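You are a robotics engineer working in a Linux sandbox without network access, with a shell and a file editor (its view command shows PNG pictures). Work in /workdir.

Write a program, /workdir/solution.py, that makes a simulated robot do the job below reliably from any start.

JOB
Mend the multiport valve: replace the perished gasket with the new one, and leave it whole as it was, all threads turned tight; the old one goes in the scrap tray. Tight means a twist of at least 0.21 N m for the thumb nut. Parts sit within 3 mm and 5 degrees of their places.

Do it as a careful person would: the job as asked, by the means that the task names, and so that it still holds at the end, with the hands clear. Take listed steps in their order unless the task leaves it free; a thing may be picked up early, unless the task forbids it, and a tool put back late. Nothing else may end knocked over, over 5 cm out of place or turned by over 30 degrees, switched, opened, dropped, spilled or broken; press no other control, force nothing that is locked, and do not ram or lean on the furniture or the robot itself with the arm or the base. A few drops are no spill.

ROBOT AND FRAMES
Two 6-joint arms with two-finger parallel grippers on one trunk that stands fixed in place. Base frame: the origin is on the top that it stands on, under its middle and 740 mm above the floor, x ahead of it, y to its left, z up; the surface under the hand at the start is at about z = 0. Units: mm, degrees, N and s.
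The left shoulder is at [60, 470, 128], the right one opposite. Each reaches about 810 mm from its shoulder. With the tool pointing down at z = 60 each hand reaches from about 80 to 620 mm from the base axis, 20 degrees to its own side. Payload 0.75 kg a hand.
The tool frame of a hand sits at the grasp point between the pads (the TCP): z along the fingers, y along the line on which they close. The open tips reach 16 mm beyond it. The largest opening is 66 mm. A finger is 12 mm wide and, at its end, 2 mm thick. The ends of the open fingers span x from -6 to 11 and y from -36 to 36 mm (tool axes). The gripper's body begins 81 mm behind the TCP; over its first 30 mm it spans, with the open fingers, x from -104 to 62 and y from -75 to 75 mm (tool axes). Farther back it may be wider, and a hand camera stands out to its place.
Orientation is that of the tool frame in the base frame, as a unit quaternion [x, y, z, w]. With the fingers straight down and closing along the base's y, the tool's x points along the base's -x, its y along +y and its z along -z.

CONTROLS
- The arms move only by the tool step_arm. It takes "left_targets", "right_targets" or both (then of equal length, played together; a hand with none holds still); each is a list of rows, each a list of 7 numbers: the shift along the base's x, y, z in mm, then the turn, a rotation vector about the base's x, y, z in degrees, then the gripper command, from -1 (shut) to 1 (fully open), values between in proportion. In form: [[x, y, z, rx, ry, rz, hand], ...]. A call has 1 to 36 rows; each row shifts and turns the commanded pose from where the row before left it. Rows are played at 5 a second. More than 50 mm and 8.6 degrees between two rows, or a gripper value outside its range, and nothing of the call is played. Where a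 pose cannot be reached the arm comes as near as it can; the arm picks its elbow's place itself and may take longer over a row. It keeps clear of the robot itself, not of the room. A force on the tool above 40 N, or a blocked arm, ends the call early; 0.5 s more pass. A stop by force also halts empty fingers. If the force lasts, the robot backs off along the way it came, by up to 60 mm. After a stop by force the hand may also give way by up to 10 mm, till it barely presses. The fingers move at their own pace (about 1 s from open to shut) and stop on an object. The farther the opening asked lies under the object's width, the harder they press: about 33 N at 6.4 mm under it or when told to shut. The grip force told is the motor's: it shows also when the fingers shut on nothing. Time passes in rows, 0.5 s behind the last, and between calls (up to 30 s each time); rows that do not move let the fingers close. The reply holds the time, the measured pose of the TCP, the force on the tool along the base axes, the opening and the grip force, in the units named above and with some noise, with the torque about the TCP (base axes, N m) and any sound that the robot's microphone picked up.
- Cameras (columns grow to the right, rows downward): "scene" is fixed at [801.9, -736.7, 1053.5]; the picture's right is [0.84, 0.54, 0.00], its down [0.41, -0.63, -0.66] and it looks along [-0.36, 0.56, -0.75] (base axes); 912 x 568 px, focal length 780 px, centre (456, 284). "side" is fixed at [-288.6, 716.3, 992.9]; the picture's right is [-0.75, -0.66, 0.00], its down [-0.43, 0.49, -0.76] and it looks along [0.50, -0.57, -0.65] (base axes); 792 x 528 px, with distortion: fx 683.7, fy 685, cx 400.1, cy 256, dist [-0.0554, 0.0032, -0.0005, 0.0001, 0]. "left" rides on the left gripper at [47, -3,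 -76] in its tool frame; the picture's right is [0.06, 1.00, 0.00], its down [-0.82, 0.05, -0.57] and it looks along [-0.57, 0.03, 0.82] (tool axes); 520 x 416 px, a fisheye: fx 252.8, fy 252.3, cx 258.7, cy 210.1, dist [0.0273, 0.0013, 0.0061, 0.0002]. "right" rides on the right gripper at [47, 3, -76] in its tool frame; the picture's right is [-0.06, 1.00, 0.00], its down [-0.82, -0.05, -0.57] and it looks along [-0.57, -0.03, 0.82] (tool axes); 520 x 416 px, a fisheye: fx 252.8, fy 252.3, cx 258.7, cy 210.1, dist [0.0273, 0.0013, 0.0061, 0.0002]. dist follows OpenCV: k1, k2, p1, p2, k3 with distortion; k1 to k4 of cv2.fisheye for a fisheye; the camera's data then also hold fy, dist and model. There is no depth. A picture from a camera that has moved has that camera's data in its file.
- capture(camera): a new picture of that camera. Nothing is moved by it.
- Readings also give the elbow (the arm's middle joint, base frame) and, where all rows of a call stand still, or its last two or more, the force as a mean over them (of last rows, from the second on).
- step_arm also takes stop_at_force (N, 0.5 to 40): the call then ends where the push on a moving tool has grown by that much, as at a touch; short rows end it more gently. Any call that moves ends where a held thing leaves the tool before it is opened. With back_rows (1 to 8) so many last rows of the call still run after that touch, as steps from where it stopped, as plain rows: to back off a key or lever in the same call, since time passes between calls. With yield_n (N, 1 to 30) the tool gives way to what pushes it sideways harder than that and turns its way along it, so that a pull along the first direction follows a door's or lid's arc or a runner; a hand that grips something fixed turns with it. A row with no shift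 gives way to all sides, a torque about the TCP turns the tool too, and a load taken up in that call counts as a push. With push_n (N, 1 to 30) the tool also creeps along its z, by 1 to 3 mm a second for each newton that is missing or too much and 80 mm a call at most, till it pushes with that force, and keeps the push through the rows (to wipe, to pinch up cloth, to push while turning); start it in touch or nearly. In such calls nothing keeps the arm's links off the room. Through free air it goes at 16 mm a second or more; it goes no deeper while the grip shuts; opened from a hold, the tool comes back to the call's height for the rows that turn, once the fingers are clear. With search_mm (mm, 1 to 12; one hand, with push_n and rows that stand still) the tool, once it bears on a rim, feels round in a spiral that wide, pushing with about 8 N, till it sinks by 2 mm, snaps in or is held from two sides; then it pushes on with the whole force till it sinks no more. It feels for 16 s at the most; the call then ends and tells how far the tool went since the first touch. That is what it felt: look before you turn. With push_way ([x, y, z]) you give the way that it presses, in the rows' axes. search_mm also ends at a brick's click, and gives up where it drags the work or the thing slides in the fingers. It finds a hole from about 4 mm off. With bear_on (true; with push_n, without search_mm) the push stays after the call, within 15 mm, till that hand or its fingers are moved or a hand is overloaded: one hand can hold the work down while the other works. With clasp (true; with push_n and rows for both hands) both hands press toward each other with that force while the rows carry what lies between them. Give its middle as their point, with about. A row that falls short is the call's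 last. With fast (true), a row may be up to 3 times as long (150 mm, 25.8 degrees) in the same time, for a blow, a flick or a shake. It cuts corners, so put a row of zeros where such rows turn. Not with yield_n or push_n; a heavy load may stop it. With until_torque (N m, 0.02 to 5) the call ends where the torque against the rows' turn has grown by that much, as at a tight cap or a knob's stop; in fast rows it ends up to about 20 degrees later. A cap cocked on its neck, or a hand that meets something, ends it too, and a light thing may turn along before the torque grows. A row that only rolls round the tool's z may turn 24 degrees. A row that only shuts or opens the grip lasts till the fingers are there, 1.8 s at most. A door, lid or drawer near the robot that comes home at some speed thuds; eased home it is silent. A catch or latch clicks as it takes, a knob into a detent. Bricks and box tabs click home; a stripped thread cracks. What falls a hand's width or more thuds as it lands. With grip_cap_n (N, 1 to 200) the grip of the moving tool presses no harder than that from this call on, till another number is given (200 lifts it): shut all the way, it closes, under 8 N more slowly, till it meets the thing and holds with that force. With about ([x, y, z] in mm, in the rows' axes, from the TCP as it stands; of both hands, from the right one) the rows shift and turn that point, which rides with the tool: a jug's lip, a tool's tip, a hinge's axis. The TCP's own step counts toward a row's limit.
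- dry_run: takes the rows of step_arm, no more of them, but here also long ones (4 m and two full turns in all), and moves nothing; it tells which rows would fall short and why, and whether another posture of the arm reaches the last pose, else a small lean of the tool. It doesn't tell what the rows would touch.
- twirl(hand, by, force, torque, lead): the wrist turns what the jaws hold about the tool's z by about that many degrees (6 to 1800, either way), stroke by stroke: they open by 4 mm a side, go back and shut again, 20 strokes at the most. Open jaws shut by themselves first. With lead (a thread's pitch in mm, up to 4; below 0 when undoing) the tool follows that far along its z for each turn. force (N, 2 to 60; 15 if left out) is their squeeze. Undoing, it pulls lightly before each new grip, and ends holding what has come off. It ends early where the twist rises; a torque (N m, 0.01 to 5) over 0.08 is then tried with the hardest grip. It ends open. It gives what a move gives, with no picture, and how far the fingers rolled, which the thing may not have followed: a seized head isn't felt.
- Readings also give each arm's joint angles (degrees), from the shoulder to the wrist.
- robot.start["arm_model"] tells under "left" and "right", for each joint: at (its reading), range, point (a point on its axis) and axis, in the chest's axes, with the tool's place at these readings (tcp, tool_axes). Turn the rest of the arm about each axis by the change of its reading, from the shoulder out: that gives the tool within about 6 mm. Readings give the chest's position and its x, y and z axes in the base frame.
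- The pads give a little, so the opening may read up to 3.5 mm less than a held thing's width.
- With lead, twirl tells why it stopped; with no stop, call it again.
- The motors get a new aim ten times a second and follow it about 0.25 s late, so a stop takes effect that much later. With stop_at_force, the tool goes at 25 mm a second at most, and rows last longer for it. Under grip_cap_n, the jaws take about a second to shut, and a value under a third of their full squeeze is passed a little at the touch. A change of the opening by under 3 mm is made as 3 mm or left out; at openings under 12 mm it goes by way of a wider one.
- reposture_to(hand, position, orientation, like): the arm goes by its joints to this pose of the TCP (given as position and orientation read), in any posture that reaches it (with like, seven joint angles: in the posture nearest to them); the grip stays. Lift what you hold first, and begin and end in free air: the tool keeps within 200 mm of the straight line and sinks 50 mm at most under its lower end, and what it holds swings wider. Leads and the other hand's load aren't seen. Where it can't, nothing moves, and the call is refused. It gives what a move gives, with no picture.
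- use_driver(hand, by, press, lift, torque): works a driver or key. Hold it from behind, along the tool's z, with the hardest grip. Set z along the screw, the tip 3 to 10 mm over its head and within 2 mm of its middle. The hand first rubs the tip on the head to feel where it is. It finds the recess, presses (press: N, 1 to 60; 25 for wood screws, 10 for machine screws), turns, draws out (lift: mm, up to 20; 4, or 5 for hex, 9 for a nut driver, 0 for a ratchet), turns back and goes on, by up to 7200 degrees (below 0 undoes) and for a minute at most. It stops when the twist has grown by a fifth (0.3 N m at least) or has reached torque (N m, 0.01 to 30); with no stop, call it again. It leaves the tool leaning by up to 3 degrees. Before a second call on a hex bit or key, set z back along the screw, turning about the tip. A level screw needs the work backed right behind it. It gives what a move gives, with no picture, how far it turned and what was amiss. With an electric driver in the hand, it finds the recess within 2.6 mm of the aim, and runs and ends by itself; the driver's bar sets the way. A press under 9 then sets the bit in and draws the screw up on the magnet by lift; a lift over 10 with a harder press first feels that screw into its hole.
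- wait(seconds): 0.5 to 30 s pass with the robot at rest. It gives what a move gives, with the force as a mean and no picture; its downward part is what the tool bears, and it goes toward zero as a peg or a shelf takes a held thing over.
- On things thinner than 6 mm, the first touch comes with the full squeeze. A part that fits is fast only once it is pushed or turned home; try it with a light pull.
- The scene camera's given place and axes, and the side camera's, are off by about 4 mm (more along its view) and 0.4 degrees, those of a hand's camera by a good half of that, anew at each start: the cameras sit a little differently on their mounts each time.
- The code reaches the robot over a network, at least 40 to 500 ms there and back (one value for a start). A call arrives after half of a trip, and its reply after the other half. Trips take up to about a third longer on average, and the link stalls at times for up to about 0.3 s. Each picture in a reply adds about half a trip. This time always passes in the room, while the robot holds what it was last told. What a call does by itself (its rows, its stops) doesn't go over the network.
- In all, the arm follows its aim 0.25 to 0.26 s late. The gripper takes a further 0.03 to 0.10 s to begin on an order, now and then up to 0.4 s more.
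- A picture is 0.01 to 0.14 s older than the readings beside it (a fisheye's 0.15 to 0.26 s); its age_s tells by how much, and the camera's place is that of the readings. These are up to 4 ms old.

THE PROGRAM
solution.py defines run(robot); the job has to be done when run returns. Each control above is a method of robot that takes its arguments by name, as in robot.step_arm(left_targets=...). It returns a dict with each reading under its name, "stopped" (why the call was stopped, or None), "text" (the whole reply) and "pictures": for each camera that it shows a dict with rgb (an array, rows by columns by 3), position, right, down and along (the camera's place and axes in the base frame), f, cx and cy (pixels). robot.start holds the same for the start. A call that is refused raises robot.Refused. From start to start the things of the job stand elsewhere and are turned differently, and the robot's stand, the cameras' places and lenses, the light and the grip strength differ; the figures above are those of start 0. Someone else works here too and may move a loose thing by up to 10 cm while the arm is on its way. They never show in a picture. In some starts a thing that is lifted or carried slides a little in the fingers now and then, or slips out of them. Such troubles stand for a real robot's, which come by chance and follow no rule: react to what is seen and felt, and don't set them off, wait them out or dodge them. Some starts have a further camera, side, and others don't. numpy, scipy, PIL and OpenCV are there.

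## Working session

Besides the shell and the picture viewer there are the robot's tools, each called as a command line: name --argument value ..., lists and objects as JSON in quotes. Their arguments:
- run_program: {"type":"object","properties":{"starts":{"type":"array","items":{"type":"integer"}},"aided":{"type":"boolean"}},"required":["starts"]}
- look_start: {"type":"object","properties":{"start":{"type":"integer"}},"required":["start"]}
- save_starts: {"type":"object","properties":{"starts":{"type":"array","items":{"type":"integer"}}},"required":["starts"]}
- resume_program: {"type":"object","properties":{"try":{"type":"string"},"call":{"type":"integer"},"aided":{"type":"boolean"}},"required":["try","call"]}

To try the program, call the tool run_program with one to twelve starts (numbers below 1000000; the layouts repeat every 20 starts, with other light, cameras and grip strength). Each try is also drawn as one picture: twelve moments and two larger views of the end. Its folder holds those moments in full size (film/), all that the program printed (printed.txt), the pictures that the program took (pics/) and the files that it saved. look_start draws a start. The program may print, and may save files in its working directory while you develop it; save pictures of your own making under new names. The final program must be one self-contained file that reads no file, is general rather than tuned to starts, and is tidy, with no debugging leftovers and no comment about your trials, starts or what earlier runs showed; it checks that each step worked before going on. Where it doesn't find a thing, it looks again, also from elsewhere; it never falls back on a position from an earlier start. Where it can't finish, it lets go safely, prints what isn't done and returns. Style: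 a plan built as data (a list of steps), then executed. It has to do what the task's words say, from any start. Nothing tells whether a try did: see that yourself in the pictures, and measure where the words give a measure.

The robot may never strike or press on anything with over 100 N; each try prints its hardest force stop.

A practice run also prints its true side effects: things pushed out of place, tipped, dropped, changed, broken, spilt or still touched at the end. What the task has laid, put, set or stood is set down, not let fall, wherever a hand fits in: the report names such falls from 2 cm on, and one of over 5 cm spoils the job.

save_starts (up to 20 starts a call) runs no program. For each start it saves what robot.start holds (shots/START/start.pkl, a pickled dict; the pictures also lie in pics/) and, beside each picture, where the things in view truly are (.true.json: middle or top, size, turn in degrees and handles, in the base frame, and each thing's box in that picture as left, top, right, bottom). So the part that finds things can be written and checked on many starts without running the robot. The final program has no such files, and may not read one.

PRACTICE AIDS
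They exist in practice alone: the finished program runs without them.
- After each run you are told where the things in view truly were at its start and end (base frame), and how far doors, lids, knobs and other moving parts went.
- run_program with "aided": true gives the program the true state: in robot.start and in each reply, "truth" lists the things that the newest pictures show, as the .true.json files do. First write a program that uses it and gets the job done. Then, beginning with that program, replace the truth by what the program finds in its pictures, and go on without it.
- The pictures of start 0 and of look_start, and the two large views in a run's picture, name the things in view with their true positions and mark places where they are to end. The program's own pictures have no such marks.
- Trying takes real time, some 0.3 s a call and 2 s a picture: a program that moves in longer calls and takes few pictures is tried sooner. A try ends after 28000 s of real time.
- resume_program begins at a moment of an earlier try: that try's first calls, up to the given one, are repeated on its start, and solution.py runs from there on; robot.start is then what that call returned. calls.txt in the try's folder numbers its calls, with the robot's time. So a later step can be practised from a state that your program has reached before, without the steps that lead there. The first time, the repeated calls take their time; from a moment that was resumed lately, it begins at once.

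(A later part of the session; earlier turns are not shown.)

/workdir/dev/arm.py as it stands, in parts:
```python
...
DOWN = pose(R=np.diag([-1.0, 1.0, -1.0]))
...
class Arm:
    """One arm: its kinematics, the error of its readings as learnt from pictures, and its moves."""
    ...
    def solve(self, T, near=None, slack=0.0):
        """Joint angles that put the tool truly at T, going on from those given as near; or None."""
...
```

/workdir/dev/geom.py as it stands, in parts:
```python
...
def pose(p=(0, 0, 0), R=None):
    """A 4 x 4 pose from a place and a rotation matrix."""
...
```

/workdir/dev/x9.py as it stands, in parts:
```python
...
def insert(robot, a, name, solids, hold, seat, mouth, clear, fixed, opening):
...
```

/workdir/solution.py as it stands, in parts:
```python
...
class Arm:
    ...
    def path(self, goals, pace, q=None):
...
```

```bash
cd /workdir; cat dev/xcommon.py dev/x12.py dev/x11.py; cat dev/t22.py dev/t24.py dev/data.py dev/draw.py dev/mont.py
```

```text
def tru(robot, name):
    return [(t['centre'], t['yaw'], t['tilt']) for t in robot.truth if t['name'] == name]
def look(arm, things, wide=False):
    v = arm.view(); T0 = arm.T
    if wide: aim_camera(v, things, 36)
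    e = fit(v, things, [8, 8, 8, 4, 4, 4] if wide else [2, 2, 2, .7, .7, .7], (12, 8, 5, 3, 2) if wide else (5, 3, 2), pivot=inv(arm.mount))
    T = v.T @ inv(arm.mount)
    say(f'#{arm.robot.n} look', arm.side, 'moved', twist(inv(T0) @ T), 'spread', v.spread.round(2).tolist(), 'support', [(t.seen, round(t.support, 2)) for t in things])
    arm.learn(T, v.covariance)
    return v
def tool_at(p, yaw=0.): return pose(p, turn('z', yaw) @ DOWN)
def state_of(arms): return {a.side: {k: v for k, v in a.__dict__.items() if k not in ('robot', 'reply')} for a in arms}
def status(arm, what):
    r = arm.reply; s = arm.side
    say(f'#{arm.robot.n} t={r["time_s"]}', what, 'T', arm.T[:3, 3], 'tilt', Rotation.from_matrix(arm.T[:3, :3] @ DOWN).as_rotvec(degrees=True), 'q6', arm.q[5], 'F', r[s + '_force'], r[s + '_torque'], 'gap', arm.gap, r[s + '_finger_force'])
LIMIT = 600
def run(robot):
    watchdog(LIMIT)
    robot = Spy(robot); arms = [Arm(robot, s) for s in ('left', 'right')] if not RESUME else None
    if RESUME:
        arms = []
        for side, d in _pickle.load(open(f'/workdir/runs/{RESUME}/state.pkl', 'rb')).items():
            a = Arm.__new__(Arm); a.__dict__.update(d); a.robot = robot; arms.append(a)
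            if 'left_position' in robot.start: a.read(robot.start)
    try:
        experiment(robot, *arms)
    except BaseException:
        say(_tb.format_exc())
    finally:
        _signal.alarm(0); dump(robot, state_of(arms))
RESUME = '018_start3'
V = flat(240, 0)
def relax(a):
    a.rows([gap_between(a.command(a.q + a.lag), a.command(a.q)), np.zeros(6)]); a.lag = np.zeros(6)
def tt(robot, name, near=None):
    ts = [t for t in robot.truth if t['name'] == name]
    if near is not None: ts.sort(key=lambda t: norm(np.array(t['centre'][:2]) - near[:2]))
    return (ts[0]['centre'], wrap(ts[0]['yaw'] + 90), ts[0]['tilt']) if ts else None
def show(T): return T[:3, 3], round(yaw_of(T), 1), round(tilt_of(T), 1)
def pick(robot, a, name, solids, T, rel, opening, others=()):
    a.grip(opening); g = T @ rel
    a.move(raised(a.T, max(1, 185 - a.T[2, 3])), pose([*g[:2, 3], 185], g[:3, :3]), raised(g, 35), rest=2)
    th = Thing(solids, T, [4, 4, 1.5, .3, .3, 4]); v = a.view(); fit(v, [th, *others], None, (12, 8, 5, 3, 2))
    say(name, 'seen', show(th.T), th.seen, th.support, 'truth', tt(robot, name, T[:3, 3]))
    g = flat(*th.T[:3, 3], yaw_of(th.T)) @ rel
    a.move(g, pace=8, rest=2); a.settle(g, tries=3, upright=1.2); relax(a); a.grip(0); status(a, 'grip')
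    hold = inv(a.T) @ th.T
    a.move(raised(g, 25), pace=5, rest=2)
    return inhand(robot, a, name, solids, hold, others)
def inhand(robot, a, name, solids, hold, others=(), fixed=()):
    th = Thing(solids, a.T @ hold, [1.5, 1.5, 1.5, 2, 2, 2]); v = a.view(); T0 = a.T
    fit(v, [th, *others, *fixed], [1.5, 1.5, 1.5, .5, .5, .5] if fixed else None, (8, 5, 3, 2), pivot=inv(a.mount))
    T = v.T @ inv(a.mount); new = inv(T) @ th.T
    if fixed: a.learn(T, v.covariance)
    say(f'#{robot.n}', name, 'in hand', twist(inv(hold) @ new), 'spread', th.spread.round(2).tolist(), th.seen, th.support, 'cam', twist(inv(T0) @ T), [(t.seen, round(t.support, 2)) for t in fixed], '\n      at', show(a.T @ new), 'truth', tt(robot, name, th.T[:3, 3]))
    return new
def roll_rows(a, deg, opening, dz=0):
    z = a.command(a.q)[:3, 2]; n = int(np.ceil(abs(deg) / 23))
    return [[0, 0, dz / n, *map(float, -z * deg / n), opening / 33 - 1]] * n
def experiment(robot, L, R):
    a = L; name = 'thumb nut'; seat = V @ flat(*STUDS[1][:2], 81, 60); a.lag[:] = 0
    still = lambda o, dz=0: [[0, 0, dz, 0, 0, 0, o / 33 - 1]]
    for k in range(16):
        a.call('step_arm', left_targets=roll_rows(a, -6, 0) + still(0) * 2); status(a, 'creep')
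        if k % 2: a.view(); say('   ', tt(robot, name, seat[:3, 3]))
    a.grip(40); a.move(raised(a.T, 70), pace=8); a.move(tool_at([230, 380, 220]))
    a = R; fixed = [Thing(BODY, V), Thing(COVER, raised(V, 75), [.7, .7, .3, .1, .1, .7]), Thing(ROTOR, raised(V, 77), [.7, .7, .3, .1, .1, 4])]
    name = 'selector lever'
    T = flat(400, -202, -1.5) @ pose(R=turn('y', -4))
    a.grip(46); g = tool_at([400, -202, 16])
    a.move(raised(g, 120), raised(g, 35), rest=2)
    th = Thing(LEVER, T, [4, 4, 1.5, 1, 3, 4]); v = a.view(); fit(v, [th], None, (12, 8, 5, 3, 2)); say('lever', twist(th.T), th.seen, th.support, tt(robot, name))
    g = th.T @ tool_at([0, 0, 17])
    a.move(g, pace=8, rest=2); a.settle(g, tries=3, upright=1.2); relax(a); a.grip(0); status(a, 'grip')
    hold = inv(a.T) @ th.T
    a.move(raised(g, 25), pace=5, rest=2); hold = inhand(robot, a, name, LEVER, hold)
    seat = raised(V, 129); g = seat @ inv(hold)
    a.move(raised(a.T, 160), raised(g, 50), raised(g, 35), rest=2)
    hold = inhand(robot, a, name, LEVER, hold, (), fixed); g = seat @ inv(hold)
    a.move(raised(g, 19), pace=5, rest=2); hold = inhand(robot, a, name, LEVER, hold, (), fixed); g = seat @ inv(hold)
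    say('settle', a.settle(raised(g, 16), within=.5, tries=4, upright=1.5), a.off(g))
    for z in (12, 9, 6, 3, 0, -2, -4, -6):
        a.move(raised(g, z), pace=2, rest=2); status(a, f'down {z}'); say('   off', a.off(g)); a.view(); say('   ', tt(robot, name), tt(robot, 'valve rotor'))
        if a.off(g)[2] < z * -1 - 7: break
RESUME = '017_start3'
V = flat(240, 0)
def relax(a):
    a.rows([gap_between(a.command(a.q + a.lag), a.command(a.q)), np.zeros(6)]); a.lag = np.zeros(6)
def tt(robot, name, near=None):
    ts = [t for t in robot.truth if t['name'] == name]
    if near is not None: ts.sort(key=lambda t: norm(np.array(t['centre'][:2]) - near[:2]))
    return (ts[0]['centre'], wrap(ts[0]['yaw'] + 90), ts[0]['tilt']) if ts else None
def show(T): return T[:3, 3], round(yaw_of(T), 1), round(tilt_of(T), 1)
def pick(robot, a, name, solids, T, rel, opening, others=()):
    a.grip(opening); g = T @ rel
    a.move(raised(a.T, max(1, 185 - a.T[2, 3])), pose([*g[:2, 3], 185], g[:3, :3]), raised(g, 35), rest=2)
    th = Thing(solids, T, [4, 4, 1.5, .3, .3, 4]); v = a.view(); fit(v, [th, *others], None, (12, 8, 5, 3, 2))
    say(name, 'seen', show(th.T), th.seen, th.support, 'truth', tt(robot, name, T[:3, 3]))
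    g = flat(*th.T[:3, 3], yaw_of(th.T)) @ rel
    a.move(g, pace=8, rest=2); a.settle(g, tries=3, upright=1.2); relax(a); a.grip(0); status(a, 'grip')
    hold = inv(a.T) @ th.T
    a.move(raised(g, 25), pace=5, rest=2)
    return inhand(robot, a, name, solids, hold, others)
def inhand(robot, a, name, solids, hold, others=(), fixed=()):
    th = Thing(solids, a.T @ hold, [1.5, 1.5, 1.5, 2, 2, 2]); v = a.view(); T0 = a.T
    fit(v, [th, *others, *fixed], [1.5, 1.5, 1.5, .5, .5, .5] if fixed else None, (8, 5, 3, 2), pivot=inv(a.mount))
    T = v.T @ inv(a.mount); new = inv(T) @ th.T
    if fixed: a.learn(T, v.covariance)
    say(f'#{robot.n}', name, 'in hand', twist(inv(hold) @ new), 'spread', th.spread.round(2).tolist(), th.seen, th.support, 'cam', twist(inv(T0) @ T), [(t.seen, round(t.support, 2)) for t in fixed], '\n      at', show(a.T @ new), 'truth', tt(robot, name, th.T[:3, 3]))
    return new
def roll_rows(a, deg, opening, dz=0):
    z = a.command(a.q)[:3, 2]; n = int(np.ceil(abs(deg) / 23))
    return [[0, 0, dz / n, *map(float, -z * deg / n), opening / 33 - 1]] * n
def experiment(robot, L, R):
    a = L; name = 'thumb nut'; seat = V @ flat(*STUDS[1][:2], 81, 60); a.lag[:] = 0
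    status(a, 'begin')
    a.rows([np.zeros(6)] * 3, push_n=5, search_mm=4); status(a, 'searched'); a.view(); say('   ', tt(robot, name, seat[:3, 3]))
    if a.T[2, 3] > 134: return
    still = lambda o, dz=0: [[0, 0, dz, 0, 0, 0, o / 33 - 1]]
    for k in range(9):
        a.call('step_arm', left_targets=roll_rows(a, -270, 0, -.75) + still(0), until_torque=0.1); status(a, 'stroke'); a.view(); say('   ', tt(robot, name, seat[:3, 3]))
        if a.reply['stopped']: break
        a.call('step_arm', left_targets=still(37) + roll_rows(a, 270, 37) + still(37) + still(0)); status(a, 'back')
    for k in range(12):
        a.call('step_arm', left_targets=roll_rows(a, -3, 0) + still(0) * 2); status(a, 'creep')
    a.view(); say('   ', tt(robot, name, seat[:3, 3]))
from data import *
from parts import *
import json
def truth(s):
    tr={}
    for c in ('scene','side','left','right'):
        try: j=json.load(open(f'/workdir/shots/{s}/pics/000_{c}.true.json'))
        except FileNotFoundError: continue
        for t in j['things']: tr[t['name']]=t
    c=tr['valve cover']['centre']; f=lambda n,z=0: flat(*tr[n]['centre'][:2],z,tr[n]['yaw']+90)
    return dict(valve=flat(c[0]-18,c[1]),card=f('packing card'),tray=f('scrap tray'),leaflet=f('leaflet'),gasket=f('new gasket',12))
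if __name__=='__main__':
  ims=[]
  for s,cam in ((0,'scene'),(0,'side'),(3,'side'),(6,'scene'),(9,'scene'),(4,'side')):
    st=pickle.load(open(f'/workdir/shots/{s}/start.pkl','rb')); v=View(st['pictures'][cam]); T=truth(s)['leaflet']; sc=2
    im=cv2.resize(v.rgb[:,:,::-1].astype(np.uint8),None,fx=sc,fy=sc)
    for P in ([(-96,-210,0),(-96,210,0),(96,210,0),(96,-210,0)],[(-96,-210,0),(-96,210,0),(40,210,265),(40,-210,265)]):
        uv=(v.project(apply(T,P))+.5)*sc; cv2.polylines(im,[uv.astype(np.int32)],True,(0,255,0),1)
    c=(v.project(apply(T,[[0,0,100]]))[0]*sc).astype(int); x0,y0=max(0,c[0]-330),max(0,c[1]-330); ims.append(im[y0:y0+660,x0:x0+660])
  mont(ims,'/workdir/pics/v.png',3,.9)
from t22 import *
from find import *
from arm import raised
VALVE=BODY+placed(COVER,flat(0,0,75))+placed(LEVER,flat(0,0,129))+[s for p in STUDS for s in placed(NUT,pose(p+[0,0,81]))]
PACK=CARD+placed(wheel('black'),flat(0,0,12))
FOOT=[block("paper", (0, 3), (-210, 210), (0, 58), pose((-96, 0, 2), turn("y", 30))),block("paper", (-96, 96), (-210, 210), (0, 2))]
FOOT=[block("paper",(-90,-55),(-210,210),(0,12)),block("paper",(-55,96),(-210,210),(0,100))]
R=lambda p:np.arange(0,p,9.)
K=dict(valve=(VALVE,VALVE,['blue','red','black'],R(360),360),card=(CARD,[block('card',(-62,62),(-62,62),(0,4))],['card'],R(90),90),tray=(TRAY,[block('red',(-84,84),(-84,84),(0,18))],['red'],R(90),90),gasket=(placed(wheel('black'),flat(0,0,12)),)*2+(['black'],R(72),72),leaflet=(LEAFLET,FOOT,['paper'],np.arange(-40,41,4.),360))
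if __name__=='__main__':
 for s in map(int,sys.argv[1:]):
    st=pickle.load(open(f'/workdir/shots/{s}/start.pkl','rb')); tr=truth(s)
    for cam,p in st['pictures'].items():
        v=View(p); out=[]; t0=time.time()
        if cam in('left','right'): hide_fingers(v,mount_of(cam),66)
        for k,(so,sk,pa,turns,per) in K.items():
            c=candidates(v,sk,pa,turns,BENCH,2); T,sc=c[0]
            th=Thing(so,T,[10,10,.1,.1,.1,6]); fit(v,[th],None,(8,5,3,2))
            d=norm(th.T[:2,3]-tr[k][:2,3]); out.append(f"{k[:4]} {'ok' if d<45 else 'XX'} {sc:.2f}/{c[1][1]:.2f} d{d:3.0f} a{wrap(yaw_of(th.T)-yaw_of(tr[k]),per):4.0f} s{th.support:.2f}")
        print(f'{s:2} {cam:5}',' | '.join(out),f'{time.time()-t0:.1f}')
import sys,pickle,time; sys.path.insert(0,'/workdir/dev')
from draw import *
def tool(r,h): return pose(r[h+'_position'],Rotation.from_quat(r[h+'_orientation']).as_matrix())
def caps(run):
    st,log=pickle.load(open(f'/workdir/runs/{run}/log.pkl','rb'))
    out=[]; last=st
    for i,(n,k,r) in enumerate(log):
        if 'left_position' in r: last=r
        if n=='capture': out.append(dict(i=i+1,cam=k['camera'],pic=r['pictures'][k['camera']],read=last,truth=r.get('truth')))
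    return st,out
from fit import *
from mont import mont
def draw(view, edges, sc=2, crop=None):
    im = cv2.resize(view.rgb[:, :, ::-1].astype(np.uint8), None, fx=sc, fy=sc, interpolation=cv2.INTER_CUBIC)
    if edges is not None:
        miss = getattr(edges, 'miss', np.zeros(len(edges.uv))); w = getattr(edges, 'weight', np.ones(len(edges.uv)))
        for uv, m, ww in zip(edges.uv, miss, w):
            c = (0, 255, 0) if abs(m) < 1 and ww > .15 else ((0, 255, 255) if ww > .15 else (255, 0, 255))
            p = np.round((uv + .5) * sc - .5).astype(int)
            cv2.circle(im, tuple(int(v) for v in p), 1, c, -1)
    if crop is not None:
        x0, y0, x1, y1 = [int(c * sc) for c in crop]; im = im[max(y0,0):y1, max(x0,0):x1]
    return im
import sys, cv2, numpy as np
def mont(ims, out, cols=3, sc=1.0, labels=None):
    ims=[cv2.resize(i,None,fx=sc,fy=sc,interpolation=cv2.INTER_CUBIC) if sc!=1 else i.copy() for i in ims]
    h=max(i.shape[0] for i in ims); w=max(i.shape[1] for i in ims)
    rows=(len(ims)+cols-1)//cols
    M=np.zeros((rows*h,cols*w,3),np.uint8)
    for k,i in enumerate(ims):
        if i.ndim==2: i=cv2.cvtColor(i,cv2.COLOR_GRAY2BGR)
        if labels: cv2.putText(i,str(labels[k]),(4,16),0,0.55,(0,255,255),1,cv2.LINE_AA)
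        M[k//cols*h:k//cols*h+i.shape[0],k%cols*w:k%cols*w+i.shape[1]]=i
    cv2.imwrite(out,M)
if __name__=='__main__':
    cols=int(sys.argv[1]); sc=float(sys.argv[2]); fs=sys.argv[3:]
    mont([cv2.imread(f) for f in fs],'/workdir/pics/v.png',cols,sc,[f.split('/')[-1] for f in fs])
```

View /workdir/start0/pics/000_scene.png

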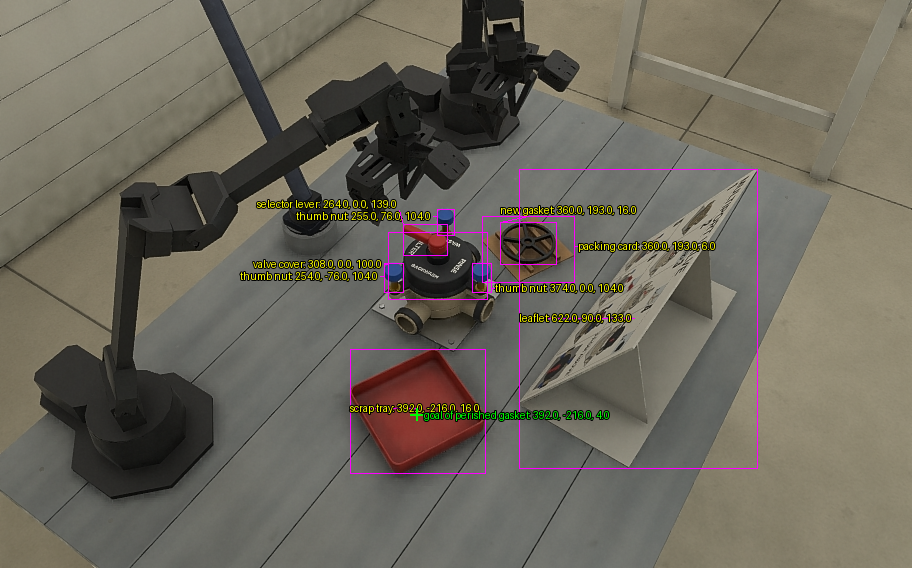

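```bash
cd /workdir; cat dev/x9.py dev/x10.py dev/x4.py; ls runs; ls runs/019_start3; ls shots/0 shots/0/pics
```

```text
RESUME = '015_start3'
V = flat(240, 0)
def relax(a):
    a.rows([gap_between(a.command(a.q + a.lag), a.command(a.q)), np.zeros(6)]); a.lag = np.zeros(6)
def tt(robot, name, near=None):
    ts = [t for t in robot.truth if t['name'] == name]
    if near is not None: ts.sort(key=lambda t: norm(np.array(t['centre'][:2]) - near[:2]))
    return (ts[0]['centre'], wrap(ts[0]['yaw'] + 90), ts[0]['tilt']) if ts else None
def show(T): return T[:3, 3], round(yaw_of(T), 1), round(tilt_of(T), 1)
def pick(robot, a, name, solids, T, rel, opening, others=()):
    a.grip(opening); g = T @ rel
    a.move(raised(a.T, max(1, 185 - a.T[2, 3])), pose([*g[:2, 3], 185], g[:3, :3]), raised(g, 35), rest=2)
    th = Thing(solids, T, [4, 4, 1.5, .3, .3, 4]); v = a.view(); fit(v, [th, *others], None, (12, 8, 5, 3, 2))
    say(name, 'seen', show(th.T), th.seen, th.support, 'truth', tt(robot, name, T[:3, 3]))
    g = flat(*th.T[:3, 3], yaw_of(th.T)) @ rel
    a.move(g, pace=8, rest=2); a.settle(g, tries=3, upright=1.2); relax(a); a.grip(0); status(a, 'grip')
    hold = inv(a.T) @ th.T
    a.move(raised(g, 25), pace=5, rest=2)
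    return inhand(robot, a, name, solids, hold, others)
def inhand(robot, a, name, solids, hold, others=(), fixed=()):
    th = Thing(solids, a.T @ hold, [1.5, 1.5, 1.5, 2, 2, 2]); v = a.view(); T0 = a.T
    fit(v, [th, *others, *fixed], [1.5, 1.5, 1.5, .5, .5, .5] if fixed else None, (8, 5, 3, 2), pivot=inv(a.mount))
    T = v.T @ inv(a.mount); new = inv(T) @ th.T
    if fixed: a.learn(T, v.covariance)
    say(f'#{robot.n}', name, 'in hand', twist(inv(hold) @ new), 'spread', th.spread.round(2).tolist(), th.seen, th.support, 'cam', twist(inv(T0) @ T), [(t.seen, round(t.support, 2)) for t in fixed], '\n      at', show(a.T @ new), 'truth', tt(robot, name, th.T[:3, 3]))
    return new
def insert(robot, a, name, solids, hold, seat, mouth, clear, fixed, opening):
    g = seat @ inv(hold)
    top = max(185, g[2, 3] + clear)
    a.move(raised(a.T, max(1, top - a.T[2, 3])), pose([*g[:2, 3], top], g[:3, :3]), raised(g, clear), rest=2)
    hold = inhand(robot, a, name, solids, hold, (), fixed); g = seat @ inv(hold)
    for m in mouth:
        a.move(raised(g, m + 3), pace=5, rest=2); hold = inhand(robot, a, name, solids, hold, (), fixed); g = seat @ inv(hold)
        say('settle', a.settle(raised(g, m + 2), within=.5, tries=4, upright=1.5), a.off(g))
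        a.move(raised(g, max(m - 8, -2)), pace=2, rest=2); status(a, 'in'); say('   off', a.off(g), tt(robot, name))
    a.move(raised(g, -2), pace=2, rest=2); status(a, 'seated'); say('   off', a.off(g)); hold = inhand(robot, a, name, solids, hold, (), fixed)
    relax(a); a.grip(opening); a.move(raised(g, 40), pace=6, rest=2)
    th = Thing(solids, seat, [1, 1, 1, 1, 1, 2]); v = a.view(); fit(v, [th, *fixed], [1.5, 1.5, 1.5, .5, .5, .5], (6, 4, 3, 2), pivot=inv(a.mount))
    say(name, 'left at', twist(inv(seat) @ th.T), th.spread.round(2).tolist(), th.seen, th.support, tt(robot, name))
def experiment(robot, L, R):
    R.move(raised(R.T, 70), tool_at([230, -380, 220]))
    body = Thing(BODY + CHAMBERS, V); a = L
    for p, yaw in (([240, 40, 150], 0), ([260, 0, 140], -70)):
        a.move(tool_at(p, yaw), rest=2); look(a, [body])
    hold = pick(robot, a, 'new gasket', wheel('black'), flat(348, 163, 12, 43), tool_at([25, 0, 18.5]), 18, [Thing(CARD, flat(348, 163, 0, 33), [4, 4, 1, .1, .1, 2])])
    insert(robot, a, 'new gasket', wheel('black'), hold, raised(V, 69), [14], 40, [body], 18)
    gasket = Thing(wheel('black'), raised(V, 69), edges=False)
    hold = pick(robot, a, 'valve rotor', ROTOR, flat(430, 320, 0, 0), tool_at([0, 0, 59]), 36)
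    insert(robot, a, 'valve rotor', ROTOR, hold, raised(V, 77), [7], 35, [body, gasket], 36)
    rotor = Thing(ROTOR, raised(V, 77), edges=False)
    hold = pick(robot, a, 'valve cover', COVER, flat(271, 328, 0, 0), tool_at([0, 0, 51]), 54)
    insert(robot, a, 'valve cover', COVER, hold, raised(V, 75), [40, 18], 85, [Thing(BODY, V), rotor], 54)
RESUME = '016_start3'
V = flat(240, 0)
def relax(a):
    a.rows([gap_between(a.command(a.q + a.lag), a.command(a.q)), np.zeros(6)]); a.lag = np.zeros(6)
def tt(robot, name, near=None):
    ts = [t for t in robot.truth if t['name'] == name]
    if near is not None: ts.sort(key=lambda t: norm(np.array(t['centre'][:2]) - near[:2]))
    return (ts[0]['centre'], wrap(ts[0]['yaw'] + 90), ts[0]['tilt']) if ts else None
def show(T): return T[:3, 3], round(yaw_of(T), 1), round(tilt_of(T), 1)
def pick(robot, a, name, solids, T, rel, opening, others=()):
    a.grip(opening); g = T @ rel
    a.move(raised(a.T, max(1, 185 - a.T[2, 3])), pose([*g[:2, 3], 185], g[:3, :3]), raised(g, 35), rest=2)
    th = Thing(solids, T, [4, 4, 1.5, .3, .3, 4]); v = a.view(); fit(v, [th, *others], None, (12, 8, 5, 3, 2))
    say(name, 'seen', show(th.T), th.seen, th.support, 'truth', tt(robot, name, T[:3, 3]))
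    g = flat(*th.T[:3, 3], yaw_of(th.T)) @ rel
    a.move(g, pace=8, rest=2); a.settle(g, tries=3, upright=1.2); relax(a); a.grip(0); status(a, 'grip')
    hold = inv(a.T) @ th.T
    a.move(raised(g, 25), pace=5, rest=2)
    return inhand(robot, a, name, solids, hold, others)
def inhand(robot, a, name, solids, hold, others=(), fixed=()):
    th = Thing(solids, a.T @ hold, [1.5, 1.5, 1.5, 2, 2, 2]); v = a.view(); T0 = a.T
    fit(v, [th, *others, *fixed], [1.5, 1.5, 1.5, .5, .5, .5] if fixed else None, (8, 5, 3, 2), pivot=inv(a.mount))
    T = v.T @ inv(a.mount); new = inv(T) @ th.T
    if fixed: a.learn(T, v.covariance)
    say(f'#{robot.n}', name, 'in hand', twist(inv(hold) @ new), 'spread', th.spread.round(2).tolist(), th.seen, th.support, 'cam', twist(inv(T0) @ T), [(t.seen, round(t.support, 2)) for t in fixed], '\n      at', show(a.T @ new), 'truth', tt(robot, name, th.T[:3, 3]))
    return new
def roll_rows(a, deg, opening, dz=0):
    z = a.command(a.q)[:3, 2]; n = int(np.ceil(abs(deg) / 23))
    return [[0, 0, dz / n, *map(float, -z * deg / n), opening / 33 - 1]] * n
def experiment(robot, L, R):
    a = L; fixed = [Thing(BODY, V), Thing(COVER, raised(V, 75))]
    a.move(raised(a.T, 30))
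    hold = pick(robot, a, 'thumb nut', NUT, flat(200, 200, 0, 0), tool_at([0, 0, 44], 0), 40)
    seat = V @ flat(*STUDS[1][:2], 81, 60); g = seat @ inv(hold); name = 'thumb nut'
    a.move(raised(a.T, 110), raised(g, 50), raised(g, 30), rest=2)
    hold = inhand(robot, a, name, NUT, hold, (), fixed); g = seat @ inv(hold)
    a.move(raised(g, 16), pace=5, rest=2); hold = inhand(robot, a, name, NUT, hold, (), fixed); g = seat @ inv(hold)
    say('settle', a.settle(raised(g, 14), within=.5, tries=4, upright=1.5), a.off(g))
    for z in (10, 7, 5, 3):
        a.move(raised(g, z), pace=2, rest=2); status(a, f'down {z}'); say('   off', a.off(g)); a.view(); say('   ', tt(robot, name, seat[:3, 3]))
    still = lambda o, dz=0: [[0, 0, dz, 0, 0, 0, o / 33 - 1]]
    for k in range(8):
        a.call('step_arm', left_targets=roll_rows(a, -270, 0, -.75) + still(0), until_torque=0.1); status(a, 'stroke'); a.view(); say('   ', tt(robot, name, seat[:3, 3]))
        if a.reply['stopped']: break
        a.call('step_arm', left_targets=still(37) + roll_rows(a, 270, 37) + still(37) + still(0)); status(a, 'back')
    for k in range(12):
        a.call('step_arm', left_targets=roll_rows(a, -3, 0) + still(0) * 2); status(a, 'creep')
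    a.view(); say('   ', tt(robot, name, seat[:3, 3]))
RESUME = None
def stroke(a, p, y0, y1, z0, z1, **o):
    n = int(np.ceil(abs(y1 - y0) / 8.0)); q = a.q; path = []
    for k in range(1, n + 1):
        q = a.solve(tool_at([p[0], p[1], z0 + (z1 - z0) * k / n], y0 + (y1 - y0) * k / n), q); path.append(q)
    return a.follow(path, **o)
def experiment(robot, L, R):
    c = tru(robot, 'valve cover')[0][0]; V = flat(c[0] - 18, c[1]); v0 = V[:3, 3]
    th = assembled(M, V)
    for a, s in ((L, 1), (R, -1)):
        a.mount, q = fit_mount([(View(robot.start['pictures'][a.side]), a.gap)], a.mount); say('mount', a.mount[:3, 3], q)
    R.move(tool_at([250, -330, 250]))
    for a, s in ((L, 1), (R, -1)):
        for k, (p, yaw) in enumerate((([0, s * 70, 210], 0), ([30, s * 10, 190], -s * 50), ([0, s * 60, 175], s * 20))):
            a.move(tool_at(v0 + p, yaw), rest=2); look(a, th, k == 0)
        if a is L: a.move(tool_at([250, 330, 250]))
    a = R
    g = tool_at(v0 + [0, 0, 143])
    a.grip(46); a.move(raised(g, 30), rest=2); look(a, th)
    a.move(g, pace=8, rest=2); a.settle(g); a.grip(0); a.move(raised(g, 14), pace=2); a.move(raised(g, 45), pace=10, rest=2); a.view()
    del th[2]
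    g = tool_at([400, -200, 16], 0)
    a.move(raised(g, 170), raised(g, 25)); a.move(raised(g, 0), pace=4, rest=2); a.grip(40); a.move(raised(g, 40), pace=10); a.view()
    a.move(raised(g, 170))
    p = v0 + polar(84, -115, 125); g = tool_at(p, -80)
    a.move(raised(g, 35), rest=2); look(a, th); a.move(g, pace=8, rest=2); say(a.settle(g)); look(a, th); status(a, 'at nut')
    z = 125
    for k in range(10):
        a.grip(0); status(a, 'grip')
        stroke(a, p, -80, 200, z, z + 280 / 360, rest=2); z += 280 / 360; status(a, 'turned')
        z0 = a.T[2, 3]
        a.move(tool_at([p[0], p[1], z0 + 3.5], 200), pace=1.5, rest=2); status(a, 'pulled'); 
        a.view(); say('   ', tru(robot, 'thumb nut'))
        if a.T[2, 3] - z0 > 2.5:
            a.move(tool_at([p[0], p[1], z0 + 8], 200), pace=1.5, rest=2); status(a, 'pulled more'); a.view(); say('   ', tru(robot, 'thumb nut'))
            break
        a.move(tool_at([p[0], p[1], z], 200), pace=1.5, rest=2)
        a.grip(38); stroke(a, p, 200, -80, z, z, rest=1); status(a, 'back'); a.settle(tool_at([p[0], p[1], z], -80), upright=1.0, tries=3)
002_start0
003_start12
003_start4
004_start12
004_start4
005_start12
006_start12
007_start12
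008_start1
008_start12
008_start2
009_start3
010_start18
010_start3
010_start7
011_start3
012_start3
013_start3
014_start3
015_start3
016_start3
017_start3
018_start3
019_start3
calls.txt
film
film.png
log.pkl
pics
printed.txt
say.txt
solution.py
state.pkl
shots/0:
pics
start.pkl

shots/0/pics:
000_left.json
000_left.png
000_left.true.json
000_right.json
000_right.png
000_right.true.json
000_scene.json
000_scene.png
000_scene.true.json
000_side.json
000_side.png
000_side.true.json
```

```bash
cd /workdir; cut -c1-230 runs/019_start3/say.txt | tail -48; echo; cut -c1-230 runs/016_start3/say.txt | tail -42
```

```text
#11 t=924.3 creep T [204.2  76.7 119.5] tilt [ -2.   -1.7 -39.9] q6 27.00 F [-0.1, -1.8, 0.6] [0.11, 0.11, 0.6] gap 27.20 32.70
    ([204.0, 76.0, 104.0], 152.0, 0)
#13 t=925.6 creep T [204.3  76.5 119.5] tilt [ -2.   -1.8 -44.7] q6 22.20 F [-0.8, -0.8, -0.2] [-0.01, -0.05, 0.82] gap 27.20 33.10
#14 t=926.8 creep T [204.3  76.5 119.5] tilt [ -1.9  -2.  -51.9] q6 15.00 F [0.2, -0.7, 0.3] [-0.06, 0.01, 0.62] gap 27.20 32.90
    ([204.0, 76.0, 104.0], 151.0, 0)
#16 t=928.1 creep T [204.2  76.3 119.6] tilt [ -1.9  -2.1 -58.7] q6 8.20 F [0.5, -3.6, 0.5] [0.17, 0.11, 0.48] gap 27.20 33.10
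#17 t=929.3 creep T [204.2  76.  119.6] tilt [ -1.9  -2.3 -64.6] q6 2.30 F [-0.3, -1.5, -0.8] [-0.02, 0.03, 0.54] gap 27.20 33.20
    ([204.0, 76.0, 104.0], 151.0, 0)
#19 t=930.6 creep T [204.2  76.  119.6] tilt [ -1.8  -2.3 -69.2] q6 -2.30 F [-0.1, -3.3, 0.7] [0.07, 0.04, 0.71] gap 27.20 33.00
#20 t=931.8 creep T [203.9  75.9 119.5] tilt [ -1.7  -2.4 -75.7] q6 -8.90 F [0.9, -4.4, 2.7] [0.16, 0.24, 0.64] gap 27.20 33.30
    ([204.0, 76.0, 104.0], 150.0, 0)
#22 t=933.1 creep T [203.8  75.9 119.5] tilt [ -1.5  -2.6 -82.3] q6 -15.30 F [0.0, -4.0, 2.8] [0.12, -0.01, 0.53] gap 27.50 33.10
#23 t=934.3 creep T [203.7  76.2 119.4] tilt [ -1.3  -2.7 -88.9] q6 -21.90 F [0.3, -2.8, 0.4] [-0.13, 0.08, 0.49] gap 27.20 33.20
    ([204.0, 76.0, 104.0], 150.0, 0)
lever [ 399.8 -203.    -0.6   -0.1   -2.6   -0.4] 107 0.91 ([374.0, -202.0, 9.0], 0.0, 4)
#36 t=954.0 grip T [ 397.8 -200.3   16.5] tilt [-0.1 -2.5  0.1] q6 41.00 F [-1.2, -1.2, 2.1] [-0.05, 0.04, 0.04] gap 28.80 33.20
#38 selector lever in hand [ 0.6  2.5 -0.  -0.5 -1.2  2.8] spread [0.21, 0.28, 0.3, 1.09, 0.64, 0.16] 92 0.88 cam [ 0.  0. -0.  0.  0. -0.] [] 
      at (array([ 400.9, -202.6,   22.8]), 1.9, 3.8) truth ([374.0, -203.0, 32.0], 2.0, 4)
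#40 selector lever in hand [-0.8  0.   0.9 -0.2  0.6 -0. ] spread [0.52, 0.56, 0.52, 1.17, 0.81, 0.23] 85 0.87 cam [ 0.1  0.7  0.2 -0.   0.   0. ] [(144, 0.74), (115, 0.77), (0, 0.0)] 
      at (array([236.7,   0.8, 169.7]), 0.1, 0.8) truth ([211.0, 1.0, 180.0], 0.0, 2)
#42 selector lever in hand [-0.2  0.1  0.3  0.1  0.3 -0. ] spread [0.42, 0.45, 0.47, 1.13, 0.76, 0.25] 82 0.85 cam [ 0.1 -0.3 -0.   0.  -0.1  0. ] [(154, 0.62), (168, 0.82), (0, 0.0)] 
      at (array([240.7,  -1.2, 144.2]), -0.3, 0.5) truth ([215.0, -1.0, 154.0], 0.0, 1)
settle True [  0.1  -0.2 -15.    0.2   0.   -0.2]
#44 t=966.3 down 12 T [239.2  -0.1 157.3] tilt [ 0.6  0.4 -2.4] q6 72.00 F [4.3, 11.8, 2.9] [-0.21, 0.04, 0.02] gap 28.80 33.20
   off [  0.1   0.1 -12.3   0.   -0.    0.2]
    ([214.0, 0.0, 151.0], 0.0, 2) ([240.0, 0.0, 110.0], -4.0, 0)
#46 t=968.0 down 9 T [239.6  -0.2 151.4] tilt [ 0.7  0.4 -2.3] q6 71.80 F [-0.8, 0.2, 0.5] [0.11, -0.08, -0.05] gap 28.80 32.90
   off [-0.4  0.2 -6.4 -0.1 -0.   0. ]
    ([215.0, 0.0, 145.0], 0.0, 2) ([240.0, 0.0, 110.0], -4.0, 0)
#48 t=969.5 down 6 T [239.6  -0.2 151.3] tilt [ 0.7  0.4 -2.4] q6 71.90 F [-3.4, -10.1, -3.0] [0.16, -0.1, 0.03] gap 28.80 33.30
   off [-0.4  0.2 -6.3 -0.1 -0.   0.1]
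    ([215.0, 0.0, 145.0], 0.0, 2) ([240.0, 0.0, 110.0], -4.0, 0)
#50 t=971.2 down 3 T [239.6   0.  147.2] tilt [ 0.4  0.4 -2.3] q6 71.90 F [1.9, 2.8, 3.2] [-0.23, 0.17, 0.0] gap 28.80 33.00
   off [-0.3 -0.  -2.1  0.2  0.   0.1]
    ([215.0, 0.0, 141.0], 0.0, 2) ([240.0, 0.0, 110.0], -4.0, 0)
#52 t=973.0 down 0 T [239.2  -0.  146.4] tilt [ 1.1  0.3 -2.2] q6 71.70 F [6.2, 13.3, 2.3] [-0.26, 0.01, 0.05] gap 28.80 33.30
   off [ 0.   0.  -1.4 -0.5  0.1 -0.1]
    ([215.0, 0.0, 140.0], 0.0, 2) ([240.0, 0.0, 110.0], -4.0, 0)
#54 t=974.7 down -2 T [239.4   0.2 146.1] tilt [ 0.8  0.5 -2.2] q6 71.70 F [-1.2, -2.6, 3.7] [-0.04, 0.14, 0.03] gap 28.80 33.00
   off [-0.2 -0.2 -1.1 -0.2 -0.1 -0.1]
    ([215.0, 0.0, 140.0], 0.0, 2) ([240.0, 0.0, 110.0], -4.0, 0)
#56 t=976.6 down -4 T [239.2   0.2 145.7] tilt [ 1.1  0.  -2.1] q6 71.80 F [-1.8, -4.3, 11.2] [0.03, 0.13, -0.01] gap 28.80 32.90
   off [ 0.  -0.2 -0.7 -0.5  0.4 -0.1]
    ([215.0, 0.0, 139.0], 0.0, 2) ([240.0, 0.0, 110.0], -4.0, 0)
  #58 t=978.5 step_arm ['heard: snap'] 
#58 t=978.5 down -6 T [239.4  -0.2 144.9] tilt [ 1.1  0.4 -2.4] q6 71.90 F [-3.3, -7.2, 16.6] [-0.37, -0.07, 0.07] gap 28.80 32.90
   off [-0.2  0.2  0.1 -0.5  0.   0.2]
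    ([215.0, 0.0, 139.0], 0.0, 1) ([240.0, 0.0, 110.0], -4.0, 0)

#26 t=709.6 seated T [265.8   0.3  85.6] tilt [-0.   0.3  0.1] q6 63.60 F [2.4, -2.2, 7.5] [0.2, 0.18, 0.0] gap 4.20 33.20
   off [-1.3 -0.5  1.4 -0.1 -0.2 -0. ]
#27 new gasket in hand [-0.3 -0.   1.4 -0.3  0.4  0. ] spread [0.07, 0.09, 0.11, 0.21, 0.34, 0.09] 361 0.64 cam [ 0.1  0.1  0.1  0.  -0.   0.1] [(415, 0.68)] 
      at (array([240.8,   0.5,  69. ]), 0.0, 0.6) truth ([241.0, 1.0, 73.0], 0.0, 0)
new gasket left at [ 0.7  0.6 -0.3 -0.6  1.2 -0.1] [0.1, 0.11, 0.19, 0.38, 0.41, 0.16] 268 0.70 ([241.0, 1.0, 73.0], 0.0, 0)
valve rotor seen (array([430.2, 319.7,   0.3]), 0.2, 0.2) 141 0.62 truth ([430.0, 320.0, 33.0], 0.0, 0)
#39 t=727.5 grip T [430.4 319.5  59.7] tilt [-0.1 -0.1  0.1] q6 19.10 F [-1.3, 0.0, 0.5] [-0.07, -0.22, 0.02] gap 17.00 32.80
#41 valve rotor in hand [-0.2 -0.1  0.6 -0.1 -0.2  0.2] spread [0.08, 0.07, 0.24, 0.13, 0.25, 0.22] 180 0.81 cam [ 0.  0. -0. -0. -0.  0.] [] 
      at (array([431.4, 319.2,  26.9]), 0.5, 0.3) truth ([431.0, 319.0, 59.0], 0.0, 0)
#43 valve rotor in hand [-1.3  0.1 -2.8  0.2  1.7  3.2] spread [0.18, 0.26, 0.31, 0.19, 0.28, 0.23] 178 0.81 cam [ 0.4  0.7 -0.3  0.1 -0.  -0. ] [(282, 0.87), (0, 0.0)] 
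      at (array([236.9,  -1.1, 116.5]), 2.8, 1.4) truth ([237.0, -1.0, 149.0], 3.0, 2)
#45 valve rotor in hand [-0.1 -0.  -0.2  0.   0.3  0. ] spread [0.12, 0.14, 0.26, 0.16, 0.26, 0.23] 160 0.80 cam [-0.1  0.3 -0.2  0.2 -0.1 -0.1] [(381, 0.83), (0, 0.0)] 
      at (array([240.3,   1.5,  83.8]), 0.1, 0.5) truth ([240.0, 1.0, 117.0], 0.0, 0)
settle False [  0.3   1.  -11.1   0.1   0.1   0. ]
#50 t=744.6 in T [239.7   0.2 138.7] tilt [-0.4 -1.6 -3.6] q6 63.50 F [2.7, -6.2, 11.3] [0.53, 0.08, 0.01] gap 17.00 33.20
   off [ 0.3 -0.2  0.1  0.2 -0.   0. ] ([239.0, 0.0, 110.0], 0.0, 0)
#51 t=746.0 seated T [239.9   0.1 138.7] tilt [-0.4 -1.8 -3.5] q6 63.60 F [-2.4, 5.2, 3.1] [-0.01, 0.21, -0.04] gap 17.00 32.90
   off [ 0.  -0.1  0.1  0.2  0.1  0. ]
#52 valve rotor in hand [-0.1  0.3  0.   0.3  0.1  0.1] spread [0.11, 0.13, 0.26, 0.16, 0.28, 0.24] 147 0.77 cam [ 0.2  0.2 -0.1  0.1  0.   0. ] [(386, 0.81), (0, 0.0)] 
      at (array([239.9,   0.2,  77. ]), 0.1, 0.1) truth ([240.0, 0.0, 110.0], 0.0, 0)
valve rotor left at [-0.2  0.3 -0.3 -0.1 -0.2  0. ] [0.17, 0.19, 0.4, 0.22, 0.3, 0.37] 99 0.55 ([239.0, 0.0, 110.0], 0.0, 0)
valve cover seen (array([271.2, 327.8,   1. ]), 0.1, 0.1) 336 0.91 truth ([289.0, 328.0, 25.0], 0.0, 0)
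#65 t=765.1 grip T [270.7 328.5  52.8] tilt [-0.2 -0.2 -0.1] q6 30.40 F [-3.1, 1.1, -0.3] [-0.1, -0.24, -0.01] gap 39.40 32.80
#67 valve cover in hand [ 0.8  0.8  0.1  0.  -0.1  0.2] spread [0.04, 0.05, 0.08, 0.09, 0.09, 0.05] 375 0.86 cam [ 0.  0. -0.  0.  0. -0.] [] 
      at (array([272.5, 328.8,  26.8]), 0.5, 0.2) truth ([290.0, 329.0, 51.0], 0.0, 0)
#69 valve cover in hand [ 0.  0. -0. -0. -0.  0.] spread [0.58, 0.7, 0.68, 0.27, 0.24, 0.16] 346 0.80 cam [ 0.1  0.1  0.2 -0.   0.  -0. ] [(66, 0.96), (0, 0.0)] 
      at (array([239.2,   1.1, 157.9]), 0.3, 0.3) truth ([257.0, 1.0, 182.0], 0.0, 0)
#71 valve cover in hand [ 0. -0. -0.  0. -0.  0.] spread [0.29, 0.54, 0.43, 0.26, 0.19, 0.12] 363 0.85 cam [-0.  -0.1  0.1  0.1 -0.   0. ] [(113, 0.84), (0, 0.0)] 
      at (array([239.5,  -0.2, 113.8]), -0.1, 0.7) truth ([258.0, -1.0, 138.0], 0.0, 1)
settle True [  0.3   0.1 -42.    0.1  -0.1   0.2]
#75 t=781.3 in T [239.   -0.4 158.2] tilt [-0.2 -0.3 -0.1] q6 66.50 F [0.6, -1.2, 2.5] [0.22, 0.17, -0.01] gap 39.40 32.80
   off [ -0.2   0.3 -31.5  -0.    0.3  -0.3] ([258.0, 0.0, 131.0], 0.0, 0)
#77 valve cover in hand [-0.   0.   0.  -0.1 -0.  -0. ] spread [0.28, 0.51, 0.28, 0.27, 0.19, 0.11] 344 0.86 cam [-0.1  0.3  0.2  0.1  0.   0. ] [(137, 0.84), (0, 0.0)] 
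      at (array([239.9,   0.5,  95.1]), -0.3, 0.3) truth ([258.0, 0.0, 120.0], 0.0, 0)
settle True [  0.   -0.3 -20.1  -0.3  -0.1   0.3]
#78 t=785.4 in T [238.1   0.5 134. ] tilt [-0.   0.3 -0.2] q6 66.20 F [3.5, -7.2, 1.8] [0.27, 0.05, -0.02] gap 39.40 32.70
   off [ 0.8 -0.7 -7.3 -0.1 -0.3 -0.1] ([257.0, 1.0, 107.0], 0.0, 0)
#79 t=787.6 seated T [239.3  -0.7 127.2] tilt [-0.2 -0.1 -0.6] q6 65.90 F [0.2, 0.9, 6.1] [-0.12, 0.15, -0.01] gap 39.40 33.00
   off [-0.4  0.5 -0.5  0.   0.1  0.2]
#80 valve cover in hand [-0.1 -0.  -0.   0.  -0.1  0. ] spread [0.13, 0.22, 0.17, 0.19, 0.14, 0.1] 292 0.84 cam [-0.6  0.1  0.4  0.   0.3  0. ] [(219, 0.8), (0, 0.0)] 
      at (array([240.6,  -0.5,  75.3]), -0.2, 0.1) truth ([258.0, -1.0, 100.0], 0.0, 0)
valve cover left at [ 0.6 -0.6  0.2 -0.1  0.1 -0.4] [0.17, 0.22, 0.26, 0.24, 0.19, 0.12] 255 0.87 ([258.0, -1.0, 100.0], 0.0, 0)
```

```bash
cd /workdir; python3 - <<'EOF'
import pickle,sys
sys.path.insert(0,'dev')
from arm import *
st=pickle.load(open('shots/0/start.pkl','rb'))
class R: start=st
for s in ('left','right'):
    a=Arm(R,s); print(a.limits.tolist(), a.q.round(1), a.shoulder, a.length, a.wrist, a.axes.round(2).tolist())
    import time; t=time.time(); q=a.solve(pose((290,a.outward*490,260))@DOWN); print(q.round(1), time.time()-t)
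print(st.keys())
EOF
cat runs/019_start3/calls.txt | head -5; tail -3 runs/019_start3/calls.txt; grep -n "" runs/018_start3/say.txt | cut -c1-260 | head -12
```

```text
[[-173.0, 76.5], [-102.0, 68.0], [4.0, 176.0], [-173.0, 173.0], [-103.0, 124.0], [-173.0, 173.0]] [ 50.3   9.4  65.5   0.  106.   50.1] [ 60. 470. 128.] 605.8773567794836 [-1.06536729e-01 -3.99362185e-02 -1.99724403e+02] [[0.0, 0.0, -1.0], [0.77, 0.64, 0.0], [0.77, 0.64, 0.0], [-0.62, 0.74, -0.26], [0.77, 0.64, -0.0], [0.01, -0.01, 1.0]]
[ -5.  -23.9 107.5  -0.   96.4  -5. ] 0.0014560222625732422
[[-173.0, 76.5], [-102.0, 68.0], [4.0, 176.0], [-173.0, 173.0], [-103.0, 124.0], [-173.0, 173.0]] [ 60.6  20.3  49.6   0.  111.   60.3] [  60. -470.  128.] 605.8370849517391 [-2.74175549e-02  7.35894091e-04 -1.99723883e+02] [[0.0, 0.0, 1.0], [-0.87, 0.49, 0.0], [-0.87, 0.49, 0.0], [0.46, 0.82, 0.34], [-0.87, 0.49, 0.0], [-0.01, -0.01, -1.0]]
[ -5.  -23.9 107.5  -0.   96.4  -5. ] 0.0012917518615722656
dict_keys(['stopped', 'text', 'time_s', 'left_position', 'left_orientation', 'left_force', 'left_torque', 'left_finger_gap', 'left_finger_force', 'left_joint angles', 'left_elbow', 'right_position', 'right_orientation', 'right_force', 'right_torque', 'right_finger_gap', 'right_finger_force', 'right_joint angles', 'right_elbow', 'chest position', 'chest axes', 'pictures', 'arm_model'])
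1 2.4 s step_arm
2 4.4 s step_arm
3 4.5 s capture
4 7.6 s step_arm
5 7.7 s capture
528 976.7 s capture
529 978.5 s step_arm
530 978.6 s capture
1:#0 t=813.6 begin T [204.1  75.5 136.5] tilt [-0.7 -0.1 59.9] q6 127.10 F [1.1, -2.8, 12.2] [0.39, 0.11, 0.0] gap 27.50 33.30
2:  #1 t=819.9 step_arm ['the left tool went since the first touch: [-1.0, 0.6, -6.0]', 'stopped in row 3 (left hand): it sank and bears again, or is held from two sides; the commanded pose is now the measured one'] STOPPED stopped in row 3 (left hand): it san
3:#1 t=819.9 searched T [203.1  76.1 130.3] tilt [-1.3  0.1 59.9] q6 127.10 F [-0.4, -0.3, 0.7] [0.25, 0.13, -0.01] gap 27.50 32.90
4:    ([204.0, 76.0, 110.0], -149.0, 0)
5:#3 t=825.3 stroke T [204.5  76.5 129.4] tilt [ -1.    1.9 150.9] q6 -142.30 F [1.1, -1.3, -1.7] [-0.2, 0.42, 0.04] gap 27.50 32.70
6:    ([204.0, 76.0, 109.0], -59.0, 0)
7:#5 t=829.8 back T [203.5  76.6 127.4] tilt [-1.7  0.1 60.2] q6 127.40 F [0.1, -0.4, -0.1] [-0.14, -0.16, 0.03] gap 27.20 33.00
8:#6 t=833.8 stroke T [204.1  76.9 127.2] tilt [ -1.4   1.7 150.4] q6 -142.50 F [0.9, -3.5, 1.5] [0.11, 0.12, 0.03] gap 27.20 33.00
9:    ([204.0, 76.0, 109.0], 33.0, 0)
10:#8 t=838.3 back T [203.2  76.4 127.2] tilt [-1.8  0.2 59.7] q6 126.90 F [-0.7, 1.2, 0.1] [-0.15, -0.1, 0.02] gap 27.50 32.60
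11:#9 t=843.9 stroke T [204.4  76.6 126.6] tilt [ -1.4   1.8 150.5] q6 -142.50 F [0.5, 0.7, -0.3] [-0.06, 0.12, 0.01] gap 27.50 32.70
12:    ([204.0, 76.0, 108.0], 124.0, 0)
```

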